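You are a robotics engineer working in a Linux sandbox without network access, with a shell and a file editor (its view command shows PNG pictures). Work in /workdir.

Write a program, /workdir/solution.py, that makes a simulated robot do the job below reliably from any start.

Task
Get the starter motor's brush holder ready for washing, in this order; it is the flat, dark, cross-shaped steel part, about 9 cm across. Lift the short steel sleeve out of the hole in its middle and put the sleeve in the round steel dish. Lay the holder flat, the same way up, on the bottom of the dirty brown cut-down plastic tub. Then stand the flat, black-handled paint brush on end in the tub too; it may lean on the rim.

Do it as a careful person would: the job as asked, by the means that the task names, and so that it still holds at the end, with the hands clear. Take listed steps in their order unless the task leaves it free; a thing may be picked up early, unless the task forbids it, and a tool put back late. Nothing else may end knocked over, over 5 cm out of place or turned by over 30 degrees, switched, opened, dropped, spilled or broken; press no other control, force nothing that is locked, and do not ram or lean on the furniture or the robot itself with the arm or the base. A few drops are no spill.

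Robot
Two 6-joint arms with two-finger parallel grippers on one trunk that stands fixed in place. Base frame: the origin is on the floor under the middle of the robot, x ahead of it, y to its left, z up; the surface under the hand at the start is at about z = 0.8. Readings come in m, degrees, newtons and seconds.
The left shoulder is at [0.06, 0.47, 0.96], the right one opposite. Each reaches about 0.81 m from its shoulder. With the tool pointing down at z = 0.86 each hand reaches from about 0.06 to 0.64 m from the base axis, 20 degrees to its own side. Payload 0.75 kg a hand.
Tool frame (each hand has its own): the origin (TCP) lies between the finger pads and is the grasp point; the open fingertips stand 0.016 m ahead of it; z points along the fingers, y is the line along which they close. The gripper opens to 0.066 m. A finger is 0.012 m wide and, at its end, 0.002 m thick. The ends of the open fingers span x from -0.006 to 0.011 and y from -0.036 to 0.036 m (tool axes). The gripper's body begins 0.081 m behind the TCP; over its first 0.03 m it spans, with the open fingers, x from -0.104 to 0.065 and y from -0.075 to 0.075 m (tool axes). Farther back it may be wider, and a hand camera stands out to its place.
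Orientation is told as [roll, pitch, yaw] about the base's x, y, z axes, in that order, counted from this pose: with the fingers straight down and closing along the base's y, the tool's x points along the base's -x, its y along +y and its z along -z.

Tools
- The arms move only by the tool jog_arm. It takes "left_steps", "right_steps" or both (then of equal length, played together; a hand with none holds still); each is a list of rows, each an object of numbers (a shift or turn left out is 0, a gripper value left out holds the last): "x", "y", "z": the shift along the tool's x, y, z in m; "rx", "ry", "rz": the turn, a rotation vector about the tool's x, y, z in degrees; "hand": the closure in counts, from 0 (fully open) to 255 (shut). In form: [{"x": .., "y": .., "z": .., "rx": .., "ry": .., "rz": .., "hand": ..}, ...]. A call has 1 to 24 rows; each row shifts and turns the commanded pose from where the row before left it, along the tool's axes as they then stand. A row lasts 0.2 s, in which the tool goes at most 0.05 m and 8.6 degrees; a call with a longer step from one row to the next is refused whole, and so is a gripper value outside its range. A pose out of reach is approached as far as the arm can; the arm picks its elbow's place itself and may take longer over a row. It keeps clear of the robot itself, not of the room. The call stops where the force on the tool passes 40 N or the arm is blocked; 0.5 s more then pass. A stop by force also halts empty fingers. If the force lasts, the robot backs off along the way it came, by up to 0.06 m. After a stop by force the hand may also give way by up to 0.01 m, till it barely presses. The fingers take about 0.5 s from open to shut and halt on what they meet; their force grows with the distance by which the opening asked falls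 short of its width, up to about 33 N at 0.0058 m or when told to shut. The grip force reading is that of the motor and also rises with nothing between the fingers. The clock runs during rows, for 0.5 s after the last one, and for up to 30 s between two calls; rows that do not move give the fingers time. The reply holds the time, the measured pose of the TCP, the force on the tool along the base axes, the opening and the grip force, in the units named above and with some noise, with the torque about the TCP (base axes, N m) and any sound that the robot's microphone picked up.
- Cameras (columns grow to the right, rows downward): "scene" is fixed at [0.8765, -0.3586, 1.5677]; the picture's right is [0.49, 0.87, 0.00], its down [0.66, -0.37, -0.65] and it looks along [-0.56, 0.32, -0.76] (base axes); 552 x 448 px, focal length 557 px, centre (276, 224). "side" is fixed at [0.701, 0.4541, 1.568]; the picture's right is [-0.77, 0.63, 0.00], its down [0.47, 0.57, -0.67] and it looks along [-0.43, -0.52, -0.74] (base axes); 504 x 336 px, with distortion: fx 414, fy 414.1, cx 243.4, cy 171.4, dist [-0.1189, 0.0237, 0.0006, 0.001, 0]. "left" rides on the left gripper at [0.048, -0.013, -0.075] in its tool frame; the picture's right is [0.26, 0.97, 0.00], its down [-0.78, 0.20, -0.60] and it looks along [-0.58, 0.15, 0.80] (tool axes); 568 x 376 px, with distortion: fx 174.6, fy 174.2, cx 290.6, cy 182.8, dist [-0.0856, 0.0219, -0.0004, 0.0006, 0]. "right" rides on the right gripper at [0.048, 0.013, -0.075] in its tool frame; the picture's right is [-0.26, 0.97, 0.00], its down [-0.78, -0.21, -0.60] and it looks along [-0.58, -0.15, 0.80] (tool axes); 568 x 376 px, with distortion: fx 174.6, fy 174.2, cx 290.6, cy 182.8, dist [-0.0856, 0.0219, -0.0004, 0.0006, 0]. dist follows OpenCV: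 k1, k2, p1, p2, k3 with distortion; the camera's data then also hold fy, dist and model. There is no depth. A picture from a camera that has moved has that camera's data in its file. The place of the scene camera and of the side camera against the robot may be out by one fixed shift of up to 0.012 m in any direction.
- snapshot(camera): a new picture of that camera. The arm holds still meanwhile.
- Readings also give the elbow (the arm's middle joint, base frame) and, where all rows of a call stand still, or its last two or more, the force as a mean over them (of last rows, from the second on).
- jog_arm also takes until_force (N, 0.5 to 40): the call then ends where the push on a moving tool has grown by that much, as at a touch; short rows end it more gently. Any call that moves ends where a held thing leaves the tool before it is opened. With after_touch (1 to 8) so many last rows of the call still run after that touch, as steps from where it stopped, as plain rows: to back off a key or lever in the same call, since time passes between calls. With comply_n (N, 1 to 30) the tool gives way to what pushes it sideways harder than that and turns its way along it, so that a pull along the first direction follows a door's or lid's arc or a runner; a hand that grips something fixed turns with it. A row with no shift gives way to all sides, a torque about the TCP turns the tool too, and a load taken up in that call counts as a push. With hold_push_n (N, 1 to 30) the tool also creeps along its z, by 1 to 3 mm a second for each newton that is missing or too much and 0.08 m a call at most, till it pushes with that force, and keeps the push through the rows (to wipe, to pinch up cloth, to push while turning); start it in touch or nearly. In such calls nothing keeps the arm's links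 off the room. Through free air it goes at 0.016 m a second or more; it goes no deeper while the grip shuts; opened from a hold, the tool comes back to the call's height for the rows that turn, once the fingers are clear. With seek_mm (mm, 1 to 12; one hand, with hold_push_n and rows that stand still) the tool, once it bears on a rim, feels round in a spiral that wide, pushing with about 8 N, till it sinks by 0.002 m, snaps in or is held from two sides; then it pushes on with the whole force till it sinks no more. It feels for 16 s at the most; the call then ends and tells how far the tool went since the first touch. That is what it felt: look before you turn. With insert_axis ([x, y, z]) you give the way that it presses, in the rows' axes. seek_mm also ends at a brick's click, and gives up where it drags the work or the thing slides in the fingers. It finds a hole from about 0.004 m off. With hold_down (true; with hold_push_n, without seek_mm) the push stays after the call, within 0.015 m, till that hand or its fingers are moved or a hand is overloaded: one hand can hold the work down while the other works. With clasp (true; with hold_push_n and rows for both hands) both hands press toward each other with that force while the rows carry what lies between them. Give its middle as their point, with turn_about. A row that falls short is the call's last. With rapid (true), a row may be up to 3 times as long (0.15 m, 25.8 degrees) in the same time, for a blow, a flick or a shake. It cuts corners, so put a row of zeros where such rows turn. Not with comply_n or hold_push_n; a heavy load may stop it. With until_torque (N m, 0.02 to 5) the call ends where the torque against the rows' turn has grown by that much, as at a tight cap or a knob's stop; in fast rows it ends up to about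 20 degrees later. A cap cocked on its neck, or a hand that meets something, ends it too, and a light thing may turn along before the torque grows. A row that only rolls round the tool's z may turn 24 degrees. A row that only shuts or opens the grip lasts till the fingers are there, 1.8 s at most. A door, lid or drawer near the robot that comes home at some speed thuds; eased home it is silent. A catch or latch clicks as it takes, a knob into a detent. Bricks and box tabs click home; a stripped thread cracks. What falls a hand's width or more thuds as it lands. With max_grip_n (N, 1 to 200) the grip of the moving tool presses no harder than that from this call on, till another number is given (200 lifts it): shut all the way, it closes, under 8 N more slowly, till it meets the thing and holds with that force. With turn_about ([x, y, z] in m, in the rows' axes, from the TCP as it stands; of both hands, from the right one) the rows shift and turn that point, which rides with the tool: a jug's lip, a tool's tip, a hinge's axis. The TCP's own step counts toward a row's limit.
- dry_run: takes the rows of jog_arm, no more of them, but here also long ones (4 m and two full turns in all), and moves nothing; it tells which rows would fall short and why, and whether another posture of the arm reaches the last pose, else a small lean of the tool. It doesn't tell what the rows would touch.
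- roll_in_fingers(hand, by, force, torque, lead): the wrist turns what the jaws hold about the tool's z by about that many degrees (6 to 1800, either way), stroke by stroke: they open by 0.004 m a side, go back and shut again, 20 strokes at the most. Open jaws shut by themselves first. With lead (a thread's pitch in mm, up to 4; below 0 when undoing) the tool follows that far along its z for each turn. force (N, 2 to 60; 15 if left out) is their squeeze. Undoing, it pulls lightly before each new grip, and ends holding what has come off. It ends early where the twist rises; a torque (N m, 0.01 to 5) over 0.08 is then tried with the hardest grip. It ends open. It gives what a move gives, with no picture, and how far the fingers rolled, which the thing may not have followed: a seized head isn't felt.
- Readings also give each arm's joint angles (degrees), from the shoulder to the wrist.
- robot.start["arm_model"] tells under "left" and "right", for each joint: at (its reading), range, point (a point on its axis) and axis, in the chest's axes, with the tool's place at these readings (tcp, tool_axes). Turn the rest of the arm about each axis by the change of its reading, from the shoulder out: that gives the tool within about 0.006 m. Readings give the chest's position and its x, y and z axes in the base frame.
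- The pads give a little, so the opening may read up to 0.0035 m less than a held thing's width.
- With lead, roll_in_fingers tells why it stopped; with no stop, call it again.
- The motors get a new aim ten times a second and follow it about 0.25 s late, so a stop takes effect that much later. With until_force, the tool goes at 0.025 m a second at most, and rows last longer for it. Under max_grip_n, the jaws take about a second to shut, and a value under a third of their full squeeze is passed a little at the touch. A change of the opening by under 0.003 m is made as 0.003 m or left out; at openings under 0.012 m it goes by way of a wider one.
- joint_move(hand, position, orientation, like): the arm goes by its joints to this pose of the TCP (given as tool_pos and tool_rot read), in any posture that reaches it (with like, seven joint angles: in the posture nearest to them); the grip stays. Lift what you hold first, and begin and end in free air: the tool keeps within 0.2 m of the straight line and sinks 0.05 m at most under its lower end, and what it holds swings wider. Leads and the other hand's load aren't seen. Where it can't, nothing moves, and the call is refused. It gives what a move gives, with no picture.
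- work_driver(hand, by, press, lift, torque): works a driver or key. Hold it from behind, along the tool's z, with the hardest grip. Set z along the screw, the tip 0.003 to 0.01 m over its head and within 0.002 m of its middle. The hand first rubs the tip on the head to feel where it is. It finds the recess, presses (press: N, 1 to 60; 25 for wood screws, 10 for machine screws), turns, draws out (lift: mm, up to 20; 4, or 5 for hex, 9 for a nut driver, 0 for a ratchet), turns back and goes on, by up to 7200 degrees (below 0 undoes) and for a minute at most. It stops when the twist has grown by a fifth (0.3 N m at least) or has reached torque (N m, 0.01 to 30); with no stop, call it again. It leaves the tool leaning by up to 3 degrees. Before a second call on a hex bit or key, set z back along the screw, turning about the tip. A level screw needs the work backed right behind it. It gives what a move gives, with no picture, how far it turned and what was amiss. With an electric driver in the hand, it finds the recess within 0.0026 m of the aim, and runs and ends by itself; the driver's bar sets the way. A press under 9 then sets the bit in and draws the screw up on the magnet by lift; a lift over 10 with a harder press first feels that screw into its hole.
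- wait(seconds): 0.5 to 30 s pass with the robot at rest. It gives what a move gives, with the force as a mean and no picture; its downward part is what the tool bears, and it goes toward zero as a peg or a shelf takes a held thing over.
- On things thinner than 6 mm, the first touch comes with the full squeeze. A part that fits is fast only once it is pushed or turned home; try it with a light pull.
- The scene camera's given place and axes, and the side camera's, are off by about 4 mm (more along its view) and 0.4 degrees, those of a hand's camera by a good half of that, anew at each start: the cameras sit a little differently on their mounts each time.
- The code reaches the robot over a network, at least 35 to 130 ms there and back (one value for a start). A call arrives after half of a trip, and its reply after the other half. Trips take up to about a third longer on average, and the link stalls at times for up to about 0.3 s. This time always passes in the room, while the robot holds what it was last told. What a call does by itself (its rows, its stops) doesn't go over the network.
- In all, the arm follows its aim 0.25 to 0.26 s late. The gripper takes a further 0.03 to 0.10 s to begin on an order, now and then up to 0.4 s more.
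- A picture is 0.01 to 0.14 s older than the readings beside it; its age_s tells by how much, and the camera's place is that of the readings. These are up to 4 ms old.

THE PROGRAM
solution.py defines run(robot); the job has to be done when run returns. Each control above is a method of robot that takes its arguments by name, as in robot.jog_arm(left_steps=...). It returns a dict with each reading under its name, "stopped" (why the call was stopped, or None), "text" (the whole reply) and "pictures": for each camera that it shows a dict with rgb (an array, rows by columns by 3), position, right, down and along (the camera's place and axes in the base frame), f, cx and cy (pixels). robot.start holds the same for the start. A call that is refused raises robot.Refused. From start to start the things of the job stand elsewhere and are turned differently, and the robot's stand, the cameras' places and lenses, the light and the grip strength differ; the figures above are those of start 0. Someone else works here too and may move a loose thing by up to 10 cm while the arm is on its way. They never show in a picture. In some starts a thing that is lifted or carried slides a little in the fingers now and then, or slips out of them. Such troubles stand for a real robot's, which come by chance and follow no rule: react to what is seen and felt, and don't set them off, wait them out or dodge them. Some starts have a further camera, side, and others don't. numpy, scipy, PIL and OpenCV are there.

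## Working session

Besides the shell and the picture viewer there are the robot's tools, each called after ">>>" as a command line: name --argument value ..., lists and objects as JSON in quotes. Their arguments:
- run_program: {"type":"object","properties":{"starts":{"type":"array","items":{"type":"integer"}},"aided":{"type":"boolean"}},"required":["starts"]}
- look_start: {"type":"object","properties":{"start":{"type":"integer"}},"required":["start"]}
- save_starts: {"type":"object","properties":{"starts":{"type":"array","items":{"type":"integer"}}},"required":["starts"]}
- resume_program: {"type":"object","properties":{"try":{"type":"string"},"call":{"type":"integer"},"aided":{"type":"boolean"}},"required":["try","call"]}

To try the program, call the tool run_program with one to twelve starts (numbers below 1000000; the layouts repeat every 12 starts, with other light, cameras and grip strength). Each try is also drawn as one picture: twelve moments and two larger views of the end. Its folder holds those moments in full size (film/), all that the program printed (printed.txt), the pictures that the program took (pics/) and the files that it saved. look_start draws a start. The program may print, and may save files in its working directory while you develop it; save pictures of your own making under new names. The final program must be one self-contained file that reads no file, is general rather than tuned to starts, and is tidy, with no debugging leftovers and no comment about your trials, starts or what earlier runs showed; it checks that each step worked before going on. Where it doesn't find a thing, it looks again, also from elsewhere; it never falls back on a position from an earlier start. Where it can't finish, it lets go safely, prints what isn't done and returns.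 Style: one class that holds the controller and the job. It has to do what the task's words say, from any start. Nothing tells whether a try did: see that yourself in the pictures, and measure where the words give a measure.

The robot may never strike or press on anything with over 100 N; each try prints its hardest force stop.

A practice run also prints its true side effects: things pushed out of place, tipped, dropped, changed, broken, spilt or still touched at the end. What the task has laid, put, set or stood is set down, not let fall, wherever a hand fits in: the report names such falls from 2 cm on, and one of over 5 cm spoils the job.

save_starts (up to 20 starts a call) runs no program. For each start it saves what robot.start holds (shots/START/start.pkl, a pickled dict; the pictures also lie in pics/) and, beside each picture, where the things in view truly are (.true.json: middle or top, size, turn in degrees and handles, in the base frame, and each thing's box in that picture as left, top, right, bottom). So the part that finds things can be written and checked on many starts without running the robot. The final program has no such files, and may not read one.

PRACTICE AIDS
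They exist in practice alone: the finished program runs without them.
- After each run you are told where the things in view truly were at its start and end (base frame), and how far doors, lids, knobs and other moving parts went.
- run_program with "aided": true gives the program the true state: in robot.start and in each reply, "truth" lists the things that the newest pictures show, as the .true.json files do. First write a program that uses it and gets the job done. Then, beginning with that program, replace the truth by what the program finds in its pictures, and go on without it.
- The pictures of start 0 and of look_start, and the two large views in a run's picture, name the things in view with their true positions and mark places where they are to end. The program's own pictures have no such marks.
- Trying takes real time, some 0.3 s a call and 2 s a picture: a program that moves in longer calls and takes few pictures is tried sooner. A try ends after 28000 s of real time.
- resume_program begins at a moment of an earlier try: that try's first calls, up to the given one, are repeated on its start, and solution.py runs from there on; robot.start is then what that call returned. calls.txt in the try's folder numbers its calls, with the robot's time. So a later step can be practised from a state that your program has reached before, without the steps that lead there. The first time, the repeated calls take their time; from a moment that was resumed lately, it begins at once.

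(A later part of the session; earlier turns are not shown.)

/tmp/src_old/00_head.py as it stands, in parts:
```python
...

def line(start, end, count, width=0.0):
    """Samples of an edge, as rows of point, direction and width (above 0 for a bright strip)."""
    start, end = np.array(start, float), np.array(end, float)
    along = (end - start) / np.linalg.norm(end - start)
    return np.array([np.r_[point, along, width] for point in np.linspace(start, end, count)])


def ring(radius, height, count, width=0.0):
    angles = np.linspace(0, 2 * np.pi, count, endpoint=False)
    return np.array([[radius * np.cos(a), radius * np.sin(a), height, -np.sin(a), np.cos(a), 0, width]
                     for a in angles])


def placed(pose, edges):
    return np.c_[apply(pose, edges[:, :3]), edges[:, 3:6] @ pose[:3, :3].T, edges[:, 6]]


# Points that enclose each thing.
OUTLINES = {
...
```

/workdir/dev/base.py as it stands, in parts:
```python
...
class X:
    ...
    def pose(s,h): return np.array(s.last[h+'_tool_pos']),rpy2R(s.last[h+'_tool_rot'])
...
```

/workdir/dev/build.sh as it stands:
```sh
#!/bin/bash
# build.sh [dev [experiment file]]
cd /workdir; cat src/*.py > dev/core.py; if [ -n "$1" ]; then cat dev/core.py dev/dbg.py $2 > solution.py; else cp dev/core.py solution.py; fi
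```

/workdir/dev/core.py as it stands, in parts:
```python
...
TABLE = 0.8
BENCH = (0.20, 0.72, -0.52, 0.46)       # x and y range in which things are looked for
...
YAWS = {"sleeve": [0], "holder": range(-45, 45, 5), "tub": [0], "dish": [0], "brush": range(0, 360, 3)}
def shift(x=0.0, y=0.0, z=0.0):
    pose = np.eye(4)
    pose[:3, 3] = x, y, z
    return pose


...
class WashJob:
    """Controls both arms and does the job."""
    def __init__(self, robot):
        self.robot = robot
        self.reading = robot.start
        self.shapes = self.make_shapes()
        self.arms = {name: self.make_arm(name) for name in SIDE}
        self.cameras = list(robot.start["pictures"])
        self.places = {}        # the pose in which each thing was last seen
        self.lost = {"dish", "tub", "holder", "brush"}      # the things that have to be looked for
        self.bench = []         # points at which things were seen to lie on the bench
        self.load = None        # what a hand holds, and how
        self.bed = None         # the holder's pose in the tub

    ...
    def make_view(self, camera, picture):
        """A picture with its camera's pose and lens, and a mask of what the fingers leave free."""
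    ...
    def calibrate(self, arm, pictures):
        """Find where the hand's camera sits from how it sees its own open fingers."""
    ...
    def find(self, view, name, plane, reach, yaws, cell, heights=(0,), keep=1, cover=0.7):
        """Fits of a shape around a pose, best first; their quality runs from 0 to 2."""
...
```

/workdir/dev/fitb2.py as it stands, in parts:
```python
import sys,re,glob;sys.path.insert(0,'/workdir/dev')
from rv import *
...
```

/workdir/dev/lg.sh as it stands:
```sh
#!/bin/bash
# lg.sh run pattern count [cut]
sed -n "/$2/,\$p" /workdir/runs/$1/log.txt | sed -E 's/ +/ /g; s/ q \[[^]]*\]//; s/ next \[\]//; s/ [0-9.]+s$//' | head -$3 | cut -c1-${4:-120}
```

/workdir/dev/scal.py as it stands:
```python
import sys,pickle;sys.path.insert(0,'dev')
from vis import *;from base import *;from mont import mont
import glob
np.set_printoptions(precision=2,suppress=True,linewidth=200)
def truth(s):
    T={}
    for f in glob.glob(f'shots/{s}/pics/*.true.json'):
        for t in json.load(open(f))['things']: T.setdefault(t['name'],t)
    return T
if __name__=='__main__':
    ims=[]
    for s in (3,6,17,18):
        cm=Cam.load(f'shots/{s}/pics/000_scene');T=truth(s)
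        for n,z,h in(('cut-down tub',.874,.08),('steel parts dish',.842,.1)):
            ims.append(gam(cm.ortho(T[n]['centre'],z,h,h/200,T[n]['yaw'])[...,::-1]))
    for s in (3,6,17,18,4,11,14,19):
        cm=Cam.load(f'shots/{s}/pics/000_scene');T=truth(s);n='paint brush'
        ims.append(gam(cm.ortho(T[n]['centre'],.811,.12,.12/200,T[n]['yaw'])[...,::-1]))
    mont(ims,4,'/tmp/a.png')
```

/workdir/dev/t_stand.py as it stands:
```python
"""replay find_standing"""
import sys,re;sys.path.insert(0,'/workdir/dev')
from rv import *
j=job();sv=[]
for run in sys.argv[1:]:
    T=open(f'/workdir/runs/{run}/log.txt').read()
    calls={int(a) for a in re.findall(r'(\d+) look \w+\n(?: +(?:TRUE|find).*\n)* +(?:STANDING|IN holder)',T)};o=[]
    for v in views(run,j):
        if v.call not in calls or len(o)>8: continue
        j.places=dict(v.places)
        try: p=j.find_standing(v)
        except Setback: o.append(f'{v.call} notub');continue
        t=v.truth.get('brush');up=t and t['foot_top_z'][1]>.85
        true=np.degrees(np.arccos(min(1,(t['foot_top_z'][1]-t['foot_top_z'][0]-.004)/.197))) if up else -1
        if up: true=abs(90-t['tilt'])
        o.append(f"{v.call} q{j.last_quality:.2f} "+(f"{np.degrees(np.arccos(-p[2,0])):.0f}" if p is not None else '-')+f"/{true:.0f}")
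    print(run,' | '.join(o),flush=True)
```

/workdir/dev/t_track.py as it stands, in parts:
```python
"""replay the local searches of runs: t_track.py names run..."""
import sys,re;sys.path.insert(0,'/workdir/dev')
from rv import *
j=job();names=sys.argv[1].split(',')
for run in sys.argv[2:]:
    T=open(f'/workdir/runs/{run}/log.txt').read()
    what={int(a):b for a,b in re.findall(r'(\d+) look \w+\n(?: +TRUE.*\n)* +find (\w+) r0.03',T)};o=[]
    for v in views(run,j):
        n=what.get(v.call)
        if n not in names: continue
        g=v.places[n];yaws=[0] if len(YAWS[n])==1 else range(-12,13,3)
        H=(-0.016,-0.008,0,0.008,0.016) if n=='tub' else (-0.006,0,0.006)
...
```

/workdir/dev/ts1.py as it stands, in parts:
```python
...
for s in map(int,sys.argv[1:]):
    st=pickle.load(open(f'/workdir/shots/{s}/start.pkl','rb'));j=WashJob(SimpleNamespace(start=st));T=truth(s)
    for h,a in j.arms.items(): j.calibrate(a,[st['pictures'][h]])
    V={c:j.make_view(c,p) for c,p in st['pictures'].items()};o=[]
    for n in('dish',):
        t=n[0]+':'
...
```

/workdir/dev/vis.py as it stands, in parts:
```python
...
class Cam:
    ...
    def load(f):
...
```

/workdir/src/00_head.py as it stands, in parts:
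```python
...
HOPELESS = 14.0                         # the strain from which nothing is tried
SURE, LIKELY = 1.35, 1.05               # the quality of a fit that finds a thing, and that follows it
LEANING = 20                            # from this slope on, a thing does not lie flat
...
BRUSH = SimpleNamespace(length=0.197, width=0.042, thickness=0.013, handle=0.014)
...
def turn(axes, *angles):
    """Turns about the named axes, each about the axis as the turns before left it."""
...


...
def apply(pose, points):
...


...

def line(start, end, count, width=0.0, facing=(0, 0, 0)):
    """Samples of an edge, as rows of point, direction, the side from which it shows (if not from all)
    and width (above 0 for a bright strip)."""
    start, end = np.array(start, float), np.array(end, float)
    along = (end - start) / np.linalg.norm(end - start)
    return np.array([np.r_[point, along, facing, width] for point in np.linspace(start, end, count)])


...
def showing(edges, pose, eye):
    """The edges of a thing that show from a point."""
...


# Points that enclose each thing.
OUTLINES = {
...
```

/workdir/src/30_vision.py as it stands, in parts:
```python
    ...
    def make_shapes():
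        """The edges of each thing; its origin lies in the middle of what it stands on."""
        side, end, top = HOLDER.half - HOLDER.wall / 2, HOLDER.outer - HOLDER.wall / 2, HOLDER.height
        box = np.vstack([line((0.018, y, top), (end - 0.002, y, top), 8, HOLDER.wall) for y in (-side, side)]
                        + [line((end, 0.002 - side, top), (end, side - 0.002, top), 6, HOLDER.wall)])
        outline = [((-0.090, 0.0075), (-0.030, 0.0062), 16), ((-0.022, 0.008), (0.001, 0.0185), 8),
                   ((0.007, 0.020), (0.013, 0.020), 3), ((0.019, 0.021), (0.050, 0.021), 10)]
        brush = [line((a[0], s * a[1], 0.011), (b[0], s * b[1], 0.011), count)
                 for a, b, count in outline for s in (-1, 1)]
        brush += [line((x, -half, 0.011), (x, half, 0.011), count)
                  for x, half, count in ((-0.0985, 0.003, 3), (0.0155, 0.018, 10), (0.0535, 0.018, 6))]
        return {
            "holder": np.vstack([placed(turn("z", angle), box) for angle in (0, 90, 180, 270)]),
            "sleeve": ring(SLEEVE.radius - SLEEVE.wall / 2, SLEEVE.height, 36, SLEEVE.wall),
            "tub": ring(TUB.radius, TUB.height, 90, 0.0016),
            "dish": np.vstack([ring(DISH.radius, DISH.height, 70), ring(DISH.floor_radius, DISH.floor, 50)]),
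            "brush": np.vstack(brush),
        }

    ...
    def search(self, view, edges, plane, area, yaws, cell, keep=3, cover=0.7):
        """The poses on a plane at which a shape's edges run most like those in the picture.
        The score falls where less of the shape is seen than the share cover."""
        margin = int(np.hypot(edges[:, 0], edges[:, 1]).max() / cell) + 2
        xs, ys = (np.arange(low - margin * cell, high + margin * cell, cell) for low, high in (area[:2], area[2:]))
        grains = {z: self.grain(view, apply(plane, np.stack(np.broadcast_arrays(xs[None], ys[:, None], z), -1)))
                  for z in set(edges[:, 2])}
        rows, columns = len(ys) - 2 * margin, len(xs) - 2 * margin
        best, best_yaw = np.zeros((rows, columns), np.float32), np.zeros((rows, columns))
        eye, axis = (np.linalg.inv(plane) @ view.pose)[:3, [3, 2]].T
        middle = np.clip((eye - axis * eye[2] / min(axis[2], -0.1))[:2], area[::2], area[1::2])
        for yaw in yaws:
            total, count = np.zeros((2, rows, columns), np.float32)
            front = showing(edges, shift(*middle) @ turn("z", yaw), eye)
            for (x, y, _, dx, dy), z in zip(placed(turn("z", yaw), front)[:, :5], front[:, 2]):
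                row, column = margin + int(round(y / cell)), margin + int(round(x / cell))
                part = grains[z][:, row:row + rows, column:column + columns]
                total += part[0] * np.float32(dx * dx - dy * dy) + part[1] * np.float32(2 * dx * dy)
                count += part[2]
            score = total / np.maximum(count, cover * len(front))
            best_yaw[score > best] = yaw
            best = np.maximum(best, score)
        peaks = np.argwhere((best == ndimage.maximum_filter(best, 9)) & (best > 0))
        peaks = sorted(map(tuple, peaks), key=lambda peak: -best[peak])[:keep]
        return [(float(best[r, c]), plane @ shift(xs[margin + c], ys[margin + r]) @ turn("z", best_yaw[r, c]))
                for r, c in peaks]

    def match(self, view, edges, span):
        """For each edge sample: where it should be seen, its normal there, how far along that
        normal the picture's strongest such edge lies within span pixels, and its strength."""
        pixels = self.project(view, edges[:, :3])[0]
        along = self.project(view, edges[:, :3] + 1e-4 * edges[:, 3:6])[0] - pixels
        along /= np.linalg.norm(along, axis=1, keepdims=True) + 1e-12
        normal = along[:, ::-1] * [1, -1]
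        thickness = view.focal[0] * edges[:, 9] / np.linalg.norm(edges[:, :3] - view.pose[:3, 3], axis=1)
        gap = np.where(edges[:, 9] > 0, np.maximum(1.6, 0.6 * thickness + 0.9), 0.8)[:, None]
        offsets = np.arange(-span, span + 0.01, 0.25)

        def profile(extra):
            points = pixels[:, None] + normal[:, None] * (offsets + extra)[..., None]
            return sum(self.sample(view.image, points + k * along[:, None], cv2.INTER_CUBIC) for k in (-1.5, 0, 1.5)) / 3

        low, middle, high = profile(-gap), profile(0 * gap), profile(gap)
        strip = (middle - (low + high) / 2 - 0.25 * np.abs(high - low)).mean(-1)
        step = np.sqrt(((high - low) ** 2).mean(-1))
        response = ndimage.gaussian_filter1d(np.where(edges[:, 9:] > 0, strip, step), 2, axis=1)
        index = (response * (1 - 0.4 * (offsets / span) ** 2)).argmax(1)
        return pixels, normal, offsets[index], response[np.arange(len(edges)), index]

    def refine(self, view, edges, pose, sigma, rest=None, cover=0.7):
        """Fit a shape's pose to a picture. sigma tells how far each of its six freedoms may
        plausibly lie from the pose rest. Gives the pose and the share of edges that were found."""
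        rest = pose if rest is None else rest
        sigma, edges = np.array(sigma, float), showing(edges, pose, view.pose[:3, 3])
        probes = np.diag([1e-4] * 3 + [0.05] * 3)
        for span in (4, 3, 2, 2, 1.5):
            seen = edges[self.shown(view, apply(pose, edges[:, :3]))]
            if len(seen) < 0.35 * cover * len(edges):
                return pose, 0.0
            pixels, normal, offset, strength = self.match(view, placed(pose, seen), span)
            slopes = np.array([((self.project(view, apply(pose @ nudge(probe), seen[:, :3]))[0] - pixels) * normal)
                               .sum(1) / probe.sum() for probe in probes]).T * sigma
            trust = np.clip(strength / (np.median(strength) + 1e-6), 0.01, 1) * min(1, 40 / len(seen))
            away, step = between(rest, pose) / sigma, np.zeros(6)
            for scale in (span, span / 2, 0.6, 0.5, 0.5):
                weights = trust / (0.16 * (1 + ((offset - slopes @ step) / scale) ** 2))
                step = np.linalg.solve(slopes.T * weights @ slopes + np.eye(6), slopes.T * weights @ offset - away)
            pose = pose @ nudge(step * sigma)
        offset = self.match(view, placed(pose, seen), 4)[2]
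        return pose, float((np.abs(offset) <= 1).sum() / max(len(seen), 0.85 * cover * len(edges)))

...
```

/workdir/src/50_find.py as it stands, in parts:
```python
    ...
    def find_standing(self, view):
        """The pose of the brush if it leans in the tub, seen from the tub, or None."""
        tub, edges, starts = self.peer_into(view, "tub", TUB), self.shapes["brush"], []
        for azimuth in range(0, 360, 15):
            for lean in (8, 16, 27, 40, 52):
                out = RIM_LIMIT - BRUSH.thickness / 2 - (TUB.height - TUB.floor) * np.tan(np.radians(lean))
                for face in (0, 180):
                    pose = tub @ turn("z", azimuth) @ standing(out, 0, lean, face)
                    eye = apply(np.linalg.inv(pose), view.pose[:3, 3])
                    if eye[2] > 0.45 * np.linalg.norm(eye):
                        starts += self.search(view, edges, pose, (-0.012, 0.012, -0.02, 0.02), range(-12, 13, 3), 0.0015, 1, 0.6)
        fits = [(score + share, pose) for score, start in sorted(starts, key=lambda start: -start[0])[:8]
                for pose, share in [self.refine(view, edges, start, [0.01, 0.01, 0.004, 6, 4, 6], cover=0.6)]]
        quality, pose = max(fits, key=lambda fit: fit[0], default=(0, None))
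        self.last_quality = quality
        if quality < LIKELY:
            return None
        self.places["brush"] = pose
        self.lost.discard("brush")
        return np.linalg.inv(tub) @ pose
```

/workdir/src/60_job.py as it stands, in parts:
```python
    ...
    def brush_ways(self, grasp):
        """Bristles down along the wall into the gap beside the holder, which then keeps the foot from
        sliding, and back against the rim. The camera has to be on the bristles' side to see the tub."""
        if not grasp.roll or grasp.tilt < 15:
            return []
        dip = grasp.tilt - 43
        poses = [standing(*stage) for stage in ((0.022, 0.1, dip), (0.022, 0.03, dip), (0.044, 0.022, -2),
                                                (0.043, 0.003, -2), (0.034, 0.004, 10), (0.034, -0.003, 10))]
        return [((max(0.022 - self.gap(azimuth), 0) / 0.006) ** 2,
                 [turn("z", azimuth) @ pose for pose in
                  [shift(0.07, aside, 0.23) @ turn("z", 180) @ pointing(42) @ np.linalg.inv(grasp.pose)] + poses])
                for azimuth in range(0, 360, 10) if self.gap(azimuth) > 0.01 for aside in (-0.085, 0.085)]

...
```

```bash
cd /workdir && python - <<'E'
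p='src/30_vision.py';s=open(p).read()
old=s[s.index("        outline = [((-0.090"):s.index("        return {\n            \"holder\"")]
new='''        outline = [((-0.0998, 0.001), (-0.0998, 0.004), 2, 0.0105), ((-0.098, 0.0058), (-0.089, 0.007), 3, 0.0105),
                   ((-0.084, 0.0073), (-0.028, 0.0058), 14, 0.0105), ((-0.024, 0.0069), (0, 0.0185), 8, 0.0105),
                   ((0.005, 0.0197), (0.012, 0.02), 3, 0.0105), ((0.017, 0.021), (0.0515, 0.021), 10, BRUSH.thickness)]
        brush = [line((x, -0.018, BRUSH.thickness), (x, 0.018, BRUSH.thickness), 9) for x in (0.0151, 0.0535)]
        for (x0, y0), (x1, y1), count, face in outline:
            for s in (-1, 1):
                outward = np.array([y0 - y1, s * (x1 - x0), 0])
                brush += [line((x0, s * y0, z), (x1, s * y1, z), count, facing=facing)
                          for z, facing in ((face, -outward), (BRUSH.thickness - face, outward))]
'''
s=s.replace(old,new);open(p,'w').write(s)
p='src/50_find.py';s=open(p).read()
old=s[s.index("        fits = [(score + share, pose) for score"):s.index("        self.last_quality")]
new='''        fits = [self.refine(view, edges, start, [0.01, 0.01, 0.004, 6, 4, 6], cover=0.6)
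                for _, start in sorted(starts, key=lambda start: -start[0])[:12]]
        quality, pose, self.last_share = max(((score + share, pose, share) for pose, share in fits
                             for score, _ in self.search(view, edges, pose, (-0.001, 0.001) * 2, [0], 0.001, 1, 0.6)),
                            key=lambda fit: fit[0], default=(0, None, 0))
'''
s=s.replace(old,new);open(p,'w').write(s)
E
dev/build.sh dev; sed -i 's/q{j.last_quality:.2f} /q{j.last_quality:.2f},{j.last_share:.2f} /' dev/t_stand.py
python dev/t_stand.py 013_start21 013_start22 013_start23 013_start24 013_start27 013_start31 012_start16 012_start18
```

```text
013_start21 47 q0.91,0.56 -/-1 | 71 q1.20,0.83 9/10 | 73 q1.03,0.65 -/10 | 75 q1.04,0.70 -/10 | 77 q1.15,0.73 8/10
013_start22 47 q0.78,0.60 -/-1 | 89 q1.46,0.90 8/9
013_start23 45 q0.88,0.62 -/-1 | 71 q1.37,0.86 14/17 | 73 q1.26,0.73 13/17 | 75 q1.09,0.70 24/17 | 77 q1.03,0.79 -/17 | 79 q1.43,0.84 11/17
013_start24 29 q1.01,0.63 -/-1 | 31 q0.86,0.58 -/-1 | 58 q0.78,0.50 -/-1 | 84 q1.39,0.88 5/10
013_start27 51 q0.83,0.56 -/-1 | 76 q1.20,0.82 50/54 | 78 q1.27,0.83 57/54 | 80 q1.38,0.85 48/54 | 84 q1.29,0.81 51/54 | 86 q1.53,0.94 53/54 | 90 q1.29,0.81 50/54 | 92 q1.50,0.94 53/54 | 96 q1.29,0.80 53/54
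013_start31 48 q0.77,0.52 -/-1 | 72 q1.16,0.71 26/16 | 74 q1.04,0.73 -/16 | 76 q0.97,0.65 -/16 | 78 q1.18,0.72 12/16 | 80 q1.37,0.80 13/16
012_start16 197 q0.81,0.53 -/-1 | 225 q1.29,0.82 3/13
012_start18 50 q0.85,0.58 -/-1 | 111 q1.12,0.69 2/12 | 113 q1.31,0.85 9/12
```

```bash
cd /workdir && sed -i 's/\[0.01, 0.01, 0.004, 6, 4, 6\]/[0.002, 0.006, 0.002, 5, 4, 5]/; s/(-0.012, 0.012, -0.02, 0.02)/(-0.005, 0.005, -0.014, 0.014)/; s/for lean in (8, 16, 27, 40, 52)/for lean in (7, 12, 17, 24, 33, 43, 50, 55)/' src/50_find.py && dev/build.sh dev && time python dev/t_stand.py 013_start21 013_start22 013_start23 013_start24 013_start27 013_start31 012_start16 012_start18
```

```text
013_start21 47 q0.80,0.48 -/-1 | 71 q1.30,0.88 17/10 | 73 q1.00,0.62 -/10 | 75 q1.03,0.69 -/10 | 77 q1.26,0.82 15/10
013_start22 47 q0.83,0.63 -/-1 | 89 q1.45,0.89 8/9
013_start23 45 q0.89,0.63 -/-1 | 71 q1.40,0.91 11/17 | 73 q1.28,0.75 15/17 | 75 q1.02,0.72 -/17 | 77 q0.86,0.56 -/17 | 79 q1.30,0.75 15/17
013_start24 29 q0.94,0.57 -/-1 | 31 q0.81,0.58 -/-1 | 58 q0.84,0.62 -/-1 | 84 q1.42,0.88 5/10
013_start27 51 q0.77,0.49 -/-1 | 76 q1.19,0.82 51/54 | 78 q1.28,0.84 53/54 | 80 q1.40,0.87 48/54 | 84 q1.29,0.82 52/54 | 86 q1.44,0.90 54/54 | 90 q1.31,0.82 52/54 | 92 q1.37,0.86 61/54 | 96 q1.32,0.84 54/54
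013_start31 48 q0.79,0.53 -/-1 | 72 q1.14,0.71 19/16 | 74 q0.98,0.66 -/16 | 76 q0.97,0.66 -/16 | 78 q0.96,0.58 -/16 | 80 q1.15,0.70 8/16
012_start16 197 q0.85,0.60 -/-1 | 225 q1.23,0.81 10/13
012_start18 50 q0.84,0.57 -/-1 | 111 q1.15,0.79 16/12 | 113 q1.25,0.83 15/12
real	3m29.379s
user	3m28.121s
sys	0m0.284s
```

```bash
cd /workdir && sed -i "s/for n in('dish',):/for n in('brush',):/" dev/ts1.py && python dev/ts1.py $(seq 0 19) | paste - -; python dev/t_track.py brush 013_start21 013_start22 013_start23 013_start24 013_start31 012_start16 | cut -c1-230
```

```text
 0 b: 132/101  118/121    0/103  131/ 96 	 1 b: 110/ 93    0/113    0/122    0/ 98 
 2 b: 133/110  119/110  144/ 99  148/ 99 	 3 b: 136/106    0/113  136/ 93  151/115 
 4 b: 105/ 95  123/110    0/105    0/106 	 5 b:  98/ 90  135/115  113/108  149/107 
 6 b: 130/ 93    0/115  149/ 99  151/117 	 7 b: 127/125  104/103  142/122    0/119 
 8 b: 123/110    0/121    0/119  142/103 	 9 b: 114/ 95  113/ 99  122/ 98    0/120 
10 b: 115/ 97  115/113    0/113  145/ 87 	11 b: 111/ 94  111/111  155/104    0/108 
12 b: 128/ 98  121/109    0/112  150/102 	13 b: 118/107  107/122    0/113    0/ 96 
14 b:  84/ 94  136/108  140/117  150/114 	15 b: 117/105    0/116  139/106  135/106 
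16 b: 116/ 90  117/117   96/100  139/101 	17 b: 119/ 99  123/116  117/106  146/ 92 
18 b: 113/100    0/108  142/104    0/119 	19 b: 107/101  121/100  151/117    0/131 
013_start21 49b v1.00 q1.57/.00 [ -4   2 -18] | 51b v1.00 q1.62/.00 [ -8  -6 -14] | 53b v1.00 q1.58/.00 [ -6 -13 -16]
013_start22 50b v1.00 q1.53/.00 [-1  4 -3] | 52b v1.00 q1.49/.00 [ 1 -4 -6] | 54b v1.00 q1.33/.00 [ 5 -7 -5] | 67b v1.00 q1.69/.00 [ 5  6 -4] | 69b v1.00 q1.65/.00 [12 -7 -2] | 71b v1.00 q1.54/.00 [ 18 -11   2]
013_start23 49b v1.00 q1.58/.00 [19 -4 -6] | 51b v1.00 q1.61/.00 [13 -4 -4] | 53b v1.00 q1.57/.00 [12 -5 -4]
013_start24 61b v1.00 q1.61/.00 [-5 -9 -6] | 63b v1.00 q1.65/.00 [-1 -6 -8] | 65b v1.00 q1.60/.00 [ 1 -6 -6]
013_start31 50b v1.00 q1.57/.00 [ -9   4 -25] | 52b v1.00 q1.53/.00 [ -6  -5 -25] | 54b v1.00 q1.56/.00 [ -6 -10 -23]
012_start16 201b v1.00 q1.71/.00 [ 3  4 -7] | 203b v1.00 q1.64/.00 [ 0  5 -4] | 205b v1.00 q1.61/.00 [ 0  6 -2]
```

```bash
cd /workdir && cat > dev/ts2.py <<'E'
import sys,pickle,time;sys.path.insert(0,'/workdir/dev')
from core import *
from scal import truth
def flat(outline,cross,z,zc):
    b=[line((a[0],s*a[1],z),(c[0],s*c[1],z),n) for a,c,n in outline for s in(-1,1)]
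    return np.vstack(b+[line((x,-h,zc),(x,h,zc),n) for x,h,n in cross])
old=[((-0.090,0.0075),(-0.030,0.0062),16),((-0.022,0.008),(0.001,0.0185),8),((0.007,0.020),(0.013,0.020),3),((0.019,0.021),(0.050,0.021),10)]
new=[((-0.098,0.0058),(-0.089,0.007),3),((-0.084,0.0073),(-0.028,0.0058),14),((-0.024,0.0069),(0,0.0185),8),((0.005,0.0197),(0.012,0.02),3),((0.017,0.021),(0.0515,0.021),10)]
M={'old':flat(old,((-0.0985,0.003,3),(0.0155,0.018,10),(0.0535,0.018,6)),.011,.011),
   'new':flat(new,((-0.0998,0.003,3),(0.0151,0.018,10),(0.0535,0.018,6)),.011,.011),
   'newz':flat(new,((-0.0998,0.003,3),(0.0151,0.018,10),(0.0535,0.018,6)),.0105,.013)}
if __name__=='__main__':
  k=sys.argv[1];out=[];G=[];B=[]
  for s in range(20):
    st=pickle.load(open(f'/workdir/shots/{s}/start.pkl','rb'));j=WashJob(SimpleNamespace(start=st));T=truth(s);j.shapes['brush']=M[k]
    for h,a in j.arms.items(): j.calibrate(a,[st['pictures'][h]])
    g=[];b=[]
    for c,p in st['pictures'].items():
        F=j.find(j.make_view(c,p),'brush',shift(z=TABLE),BENCH,YAWS['brush'],.002,keep=4)
        err=lambda f:np.hypot(*(f.pose[:2,3]-T['paint brush']['centre'][:2]))
        g.append(max([f.quality for f in F if err(f)<.04],default=0));b.append(max([f.quality for f in F if err(f)>=.04],default=0))
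    out.append(f'{max(g)*100:.0f}/{max(b)*100:.0f}');G+=g;B+=b
  print(k,' '.join(out),np.mean(G).round(2),np.mean(B).round(2))
E
(python dev/ts2.py old & python dev/ts2.py new & wait)
```

```text
old 168/120 145/115 174/128 166/115 151/113 150/121 178/111 170/116 173/134 162/122 154/127 163/129 161/115 160/117 169/130 164/133 153/122 161/122 181/122 170/119 1.22 1.11
new 162/115 145/113 170/125 158/119 146/108 145/114 174/116 168/114 169/128 162/115 152/123 166/123 156/115 151/129 167/128 159/124 148/118 158/120 178/118 168/111 1.19 1.09
```

```bash
cd /workdir && python - <<'E'
p='src/00_head.py';s=open(p).read()
old=s[s.index("def line(start"):s.index("# Points that enclose")]
new='''def line(start, end, count, width=0.0):
    """Samples of an edge, as rows of point, direction and width (above 0 for a bright strip)."""
    start, end = np.array(start, float), np.array(end, float)
    along = (end - start) / np.linalg.norm(end - start)
    return np.array([np.r_[point, along, width] for point in np.linspace(start, end, count)])


def ring(radius, height, count, width=0.0):
    angles = np.linspace(0, 2 * np.pi, count, endpoint=False)
    return np.array([[radius * np.cos(a), radius * np.sin(a), height, -np.sin(a), np.cos(a), 0, width]
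                     for a in angles])


def placed(pose, edges):
    return np.c_[apply(pose, edges[:, :3]), edges[:, 3:6] @ pose[:3, :3].T, edges[:, 6]]


'''
s=s.replace(old,new);open(p,'w').write(s)
p='src/30_vision.py';s=open(p).read()
s=s.replace("view.focal[0] * edges[:, 9] /","view.focal[0] * edges[:, 6] /").replace("np.where(edges[:, 9] > 0,","np.where(edges[:, 6] > 0,").replace("np.where(edges[:, 9:] > 0, strip","np.where(edges[:, 6:] > 0, strip")
old=s[s.index("        eye, axis = (np.linalg.inv(plane)"):s.index("                row, column = margin")]
s=s.replace(old,'''        for yaw in yaws:
            total, count = np.zeros((2, rows, columns), np.float32)
            for (x, y, _, dx, dy, _, _), z in zip(placed(turn("z", yaw), edges), edges[:, 2]):
''')
s=s.replace("cover * len(front))","cover * len(edges))")
s=s.replace("sigma, edges = np.array(sigma, float), showing(edges, pose, view.pose[:3, 3])","sigma = np.array(sigma, float)")
old=s[s.index("        outline = [((-0.0998"):s.index("        return {\n            \"holder\"")]
new='''        outline = [((-0.098, 0.0058), (-0.089, 0.007), 3), ((-0.084, 0.0073), (-0.028, 0.0058), 14),
                   ((-0.024, 0.0069), (0, 0.0185), 8), ((0.005, 0.0197), (0.012, 0.02), 3),
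                   ((0.017, 0.021), (0.0515, 0.021), 10)]
        brush = [line((a[0], s * a[1], 0.011), (b[0], s * b[1], 0.011), count)
                 for a, b, count in outline for s in (-1, 1)]
        brush += [line((x, -half, 0.011), (x, half, 0.011), count)
                  for x, half, count in ((-0.0998, 0.003, 3), (0.0151, 0.018, 10), (0.0535, 0.018, 6))]
'''
s=s.replace(old,new);open(p,'w').write(s)
E
sed -i 's/for lean in (7, 12, 17, 24, 33, 43, 50, 55)/for lean in (8, 15, 26, 40, 52)/' src/50_find.py; dev/build.sh dev; (python dev/t_stand.py 013_start21 013_start22 013_start23 013_start24 & python dev/t_stand.py 013_start27 013_start31 012_start16 012_start18; wait)
```

```text
013_start21 47 q0.89,0.55 -/-1 | 71 q1.28,0.89 13/10 | 73 q1.13,0.65 17/10 | 75 q1.04,0.69 -/10 | 77 q1.12,0.72 12/10
013_start22 47 q0.86,0.58 -/-1 | 89 q1.41,0.84 13/9
013_start27 51 q0.80,0.56 -/-1 | 76 q1.18,0.81 51/54 | 78 q1.29,0.82 54/54 | 80 q1.51,0.88 48/54 | 84 q1.31,0.83 52/54 | 86 q1.44,0.80 50/54 | 90 q1.33,0.85 51/54 | 92 q1.37,0.74 50/54 | 96 q1.32,0.81 52/54
013_start23 45 q0.80,0.53 -/-1 | 71 q1.34,0.83 14/17 | 73 q1.06,0.70 12/17 | 75 q0.88,0.57 -/17 | 77 q0.95,0.62 -/17 | 79 q1.20,0.68 15/17
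013_start31 48 q0.79,0.54 -/-1 | 72 q1.22,0.78 13/16 | 74 q1.11,0.66 16/16 | 76 q0.92,0.62 -/16 | 78 q1.00,0.65 -/16 | 80 q1.16,0.65 14/16
012_start16 197 q0.83,0.57 -/-1 | 225 q1.42,0.92 13/13
013_start24 29 q1.03,0.68 -/-1 | 31 q0.94,0.67 -/-1 | 58 q0.90,0.63 -/-1 | 84 q1.35,0.82 13/10
012_start18 50 q0.80,0.59 -/-1 | 111 q1.25,0.85 14/12 | 113 q1.25,0.78 11/12
```

```bash
cd /workdir && python - <<'E'
p='src/50_find.py';s=open(p).read()
s=s.replace('''        quality, pose, self.last_share = max(((score + share, pose, share) for pose, share in fits
                             for score, _ in self.search(view, edges, pose, (-0.001, 0.001) * 2, [0], 0.001, 1, 0.6)),
                            key=lambda fit: fit[0], default=(0, None, 0))
        self.last_quality = quality
''','''        quality, pose = max(((score + share, pose) for pose, share in fits
                             for score, _ in self.search(view, edges, pose, (-0.001, 0.001) * 2, [0], 0.001, 1, 0.6)),
                            key=lambda fit: fit[0], default=(0, None))
''')
open(p,'w').write(s)
p='src/00_head.py';s=open(p).read()
s=s.replace("SURE, LIKELY = 1.35, 1.05 ","SURE, LIKELY = 1.35, 1.1  ")
open(p,'w').write(s)
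p='src/60_job.py';s=open(p).read()
s=s.replace("(0.043, 0.003, -2), (0.034, 0.004, 10), (0.034, -0.003, 10))]","(0.043, 0.003, -2), (0.028, 0.004, 15), (0.028, -0.003, 15))]")
open(p,'w').write(s)
E
dev/build.sh dev; for r in 013_start24 013_start27; do dev/lg.sh $r "PLAN holder" 22 125 | grep -vE "^ *[0-9]+ look"; done
```

```text
PLAN holder right side 90 tilt 30 flip 1 pick 0.01 place 1.65
 22 swing l t51 at [ 280. 402. 1029.] err [-0. 1.9 -0.8] [ 0.2 -0.2 -0.2] F [11.4, -5.8, 3.9] w 0.0454 
 24 swing r t58 at [396. -53. 896.] err [-0.1 -0.5 0.6] [-0.2 0.1 0.3] F [-7.6, -14.3, 0.8] w 0.034 
 find holder r0.03 0.85/1.00 [408.6 -56.8 799. ] yaw 2.5 slope 1.6
 TRUE holder [0.395, 0.035, 0.806] yaw -82.0 tilt 0 z [0.8, 0.813]
 26 straight r t60 at [405. -53. 852.] err [-2.7 3.3 2.7] [ 0.2 0.3 -0.1] F [1.0, 2.3, 6.2] w 0.034 
 TRUE holder [0.393, 0.044, 0.806] yaw -82.0 tilt 0 z [0.8, 0.813]
 find holder r0.03 0.13/0.52 [422.6 -74.2 786.5] yaw -8.2 slope 7.4 next [0.55, 0.54]
 find holder r0.14 0.37/0.50 [389.3 27.7 798. ] yaw 10.4 slope 1.6 next [0.5, 0.35]
SETBACK the holder is not where it was
ATTEMPT holder
 28 swing r t63 at [516. -27. 908.] err [-2.3 0.8 0. ] [-0. -0.2 -0.2] F [-14.9, -19.1, -1.7] w 0.0659 
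 find tub r0.03 0.83/0.93 [547.1 -36.6 800.2] yaw -0.4 slope 1.6 next [1.07, 0.96]
 find holder r0.051 0.22/0.40 [518. -87.9 802. ] yaw -22.1 slope 1.5 next [0.59, 0.51]
 IN holder None
 30 swing r t65 at [537. -42. 911.] err [0.6 0.6 0.2] [0. 0.2 0.2] F [5.3, 7.0, -5.6] w 0.0659 
 find tub r0.03 0.93/0.85 [547.9 -34.2 802.7] yaw -0.4 slope 0.9 next [1.0]
 find holder r0.051 0.18/0.53 [511.7 -85.9 811.7] yaw 37.6 slope 1.9 next [0.58, 0.44]
PLAN holder right side 90 tilt 30 flip 1 pick 0.01 place 0.11
 22 swing l t50 at [ 280. 403. 1030.] err [ 0.2 3.1 -0.1] [ 0.5 -0.1 -0.3] F [10.9, -4.5, 3.2] w 0.0456 
 24 swing r t57 at [349. -51. 897.] err [ 2. -0.7 1.9] [-0.1 0.5 0.4] F [-5.4, -14.2, 1.6] w 0.0339 
 find holder r0.03 0.86/1.00 [364.1 -52. 800.1] yaw -2.9 slope 0.8
 TRUE holder [0.321, -0.007, 0.806] yaw -82.0 tilt 0 z [0.8, 0.813]
 26 straight r t59 at [360. -50. 851.] err [-1.3 1.4 0.9] [0.5 0.1 0. ] F [0.0, 3.1, 5.9] w 0.0339 
 find holder r0.03 0.21/0.59 [337.1 -59. 801.6] yaw 6.8 slope 9.1
 find holder r0.14 0.47/0.80 [329. -6.3 798.9] yaw 5.5 slope 0.7 next [0.68, 0.44]
SETBACK the holder has been moved
ATTEMPT holder
PLAN holder right side 0 tilt 30 flip 1 pick 0.01 place 0.11
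 28 swing r t61 at [317. -7. 896.] err [0.3 0.6 0.6] [-0.2 0.1 -0. ] F [1.8, 0.9, -9.1] w 0.0339 
 find holder r0.03 0.87/1.00 [326.7 -8.4 799.3] yaw 5.4 slope 0.5
 30 straight r t63 at [325. -8. 850.] err [0.4 0.9 0.5] [0. 0.1 0.1] F [-0.1, 2.9, 5.3] w 0.0339 
 find holder r0.03 0.89/1.00 [326.7 -7.9 798.8] yaw 5.6 slope 0.7
 32 straight r t66 at [349. -6. 821.] err [-0.8 0.2 -2. ] [ 0. -0. 0.] F [-7.1, -14.0, 4.2] w 0.0339 
 find holder r0.03 0.88/1.00 [326.4 -6.8 798.8] yaw 5.9 slope 1.0
```

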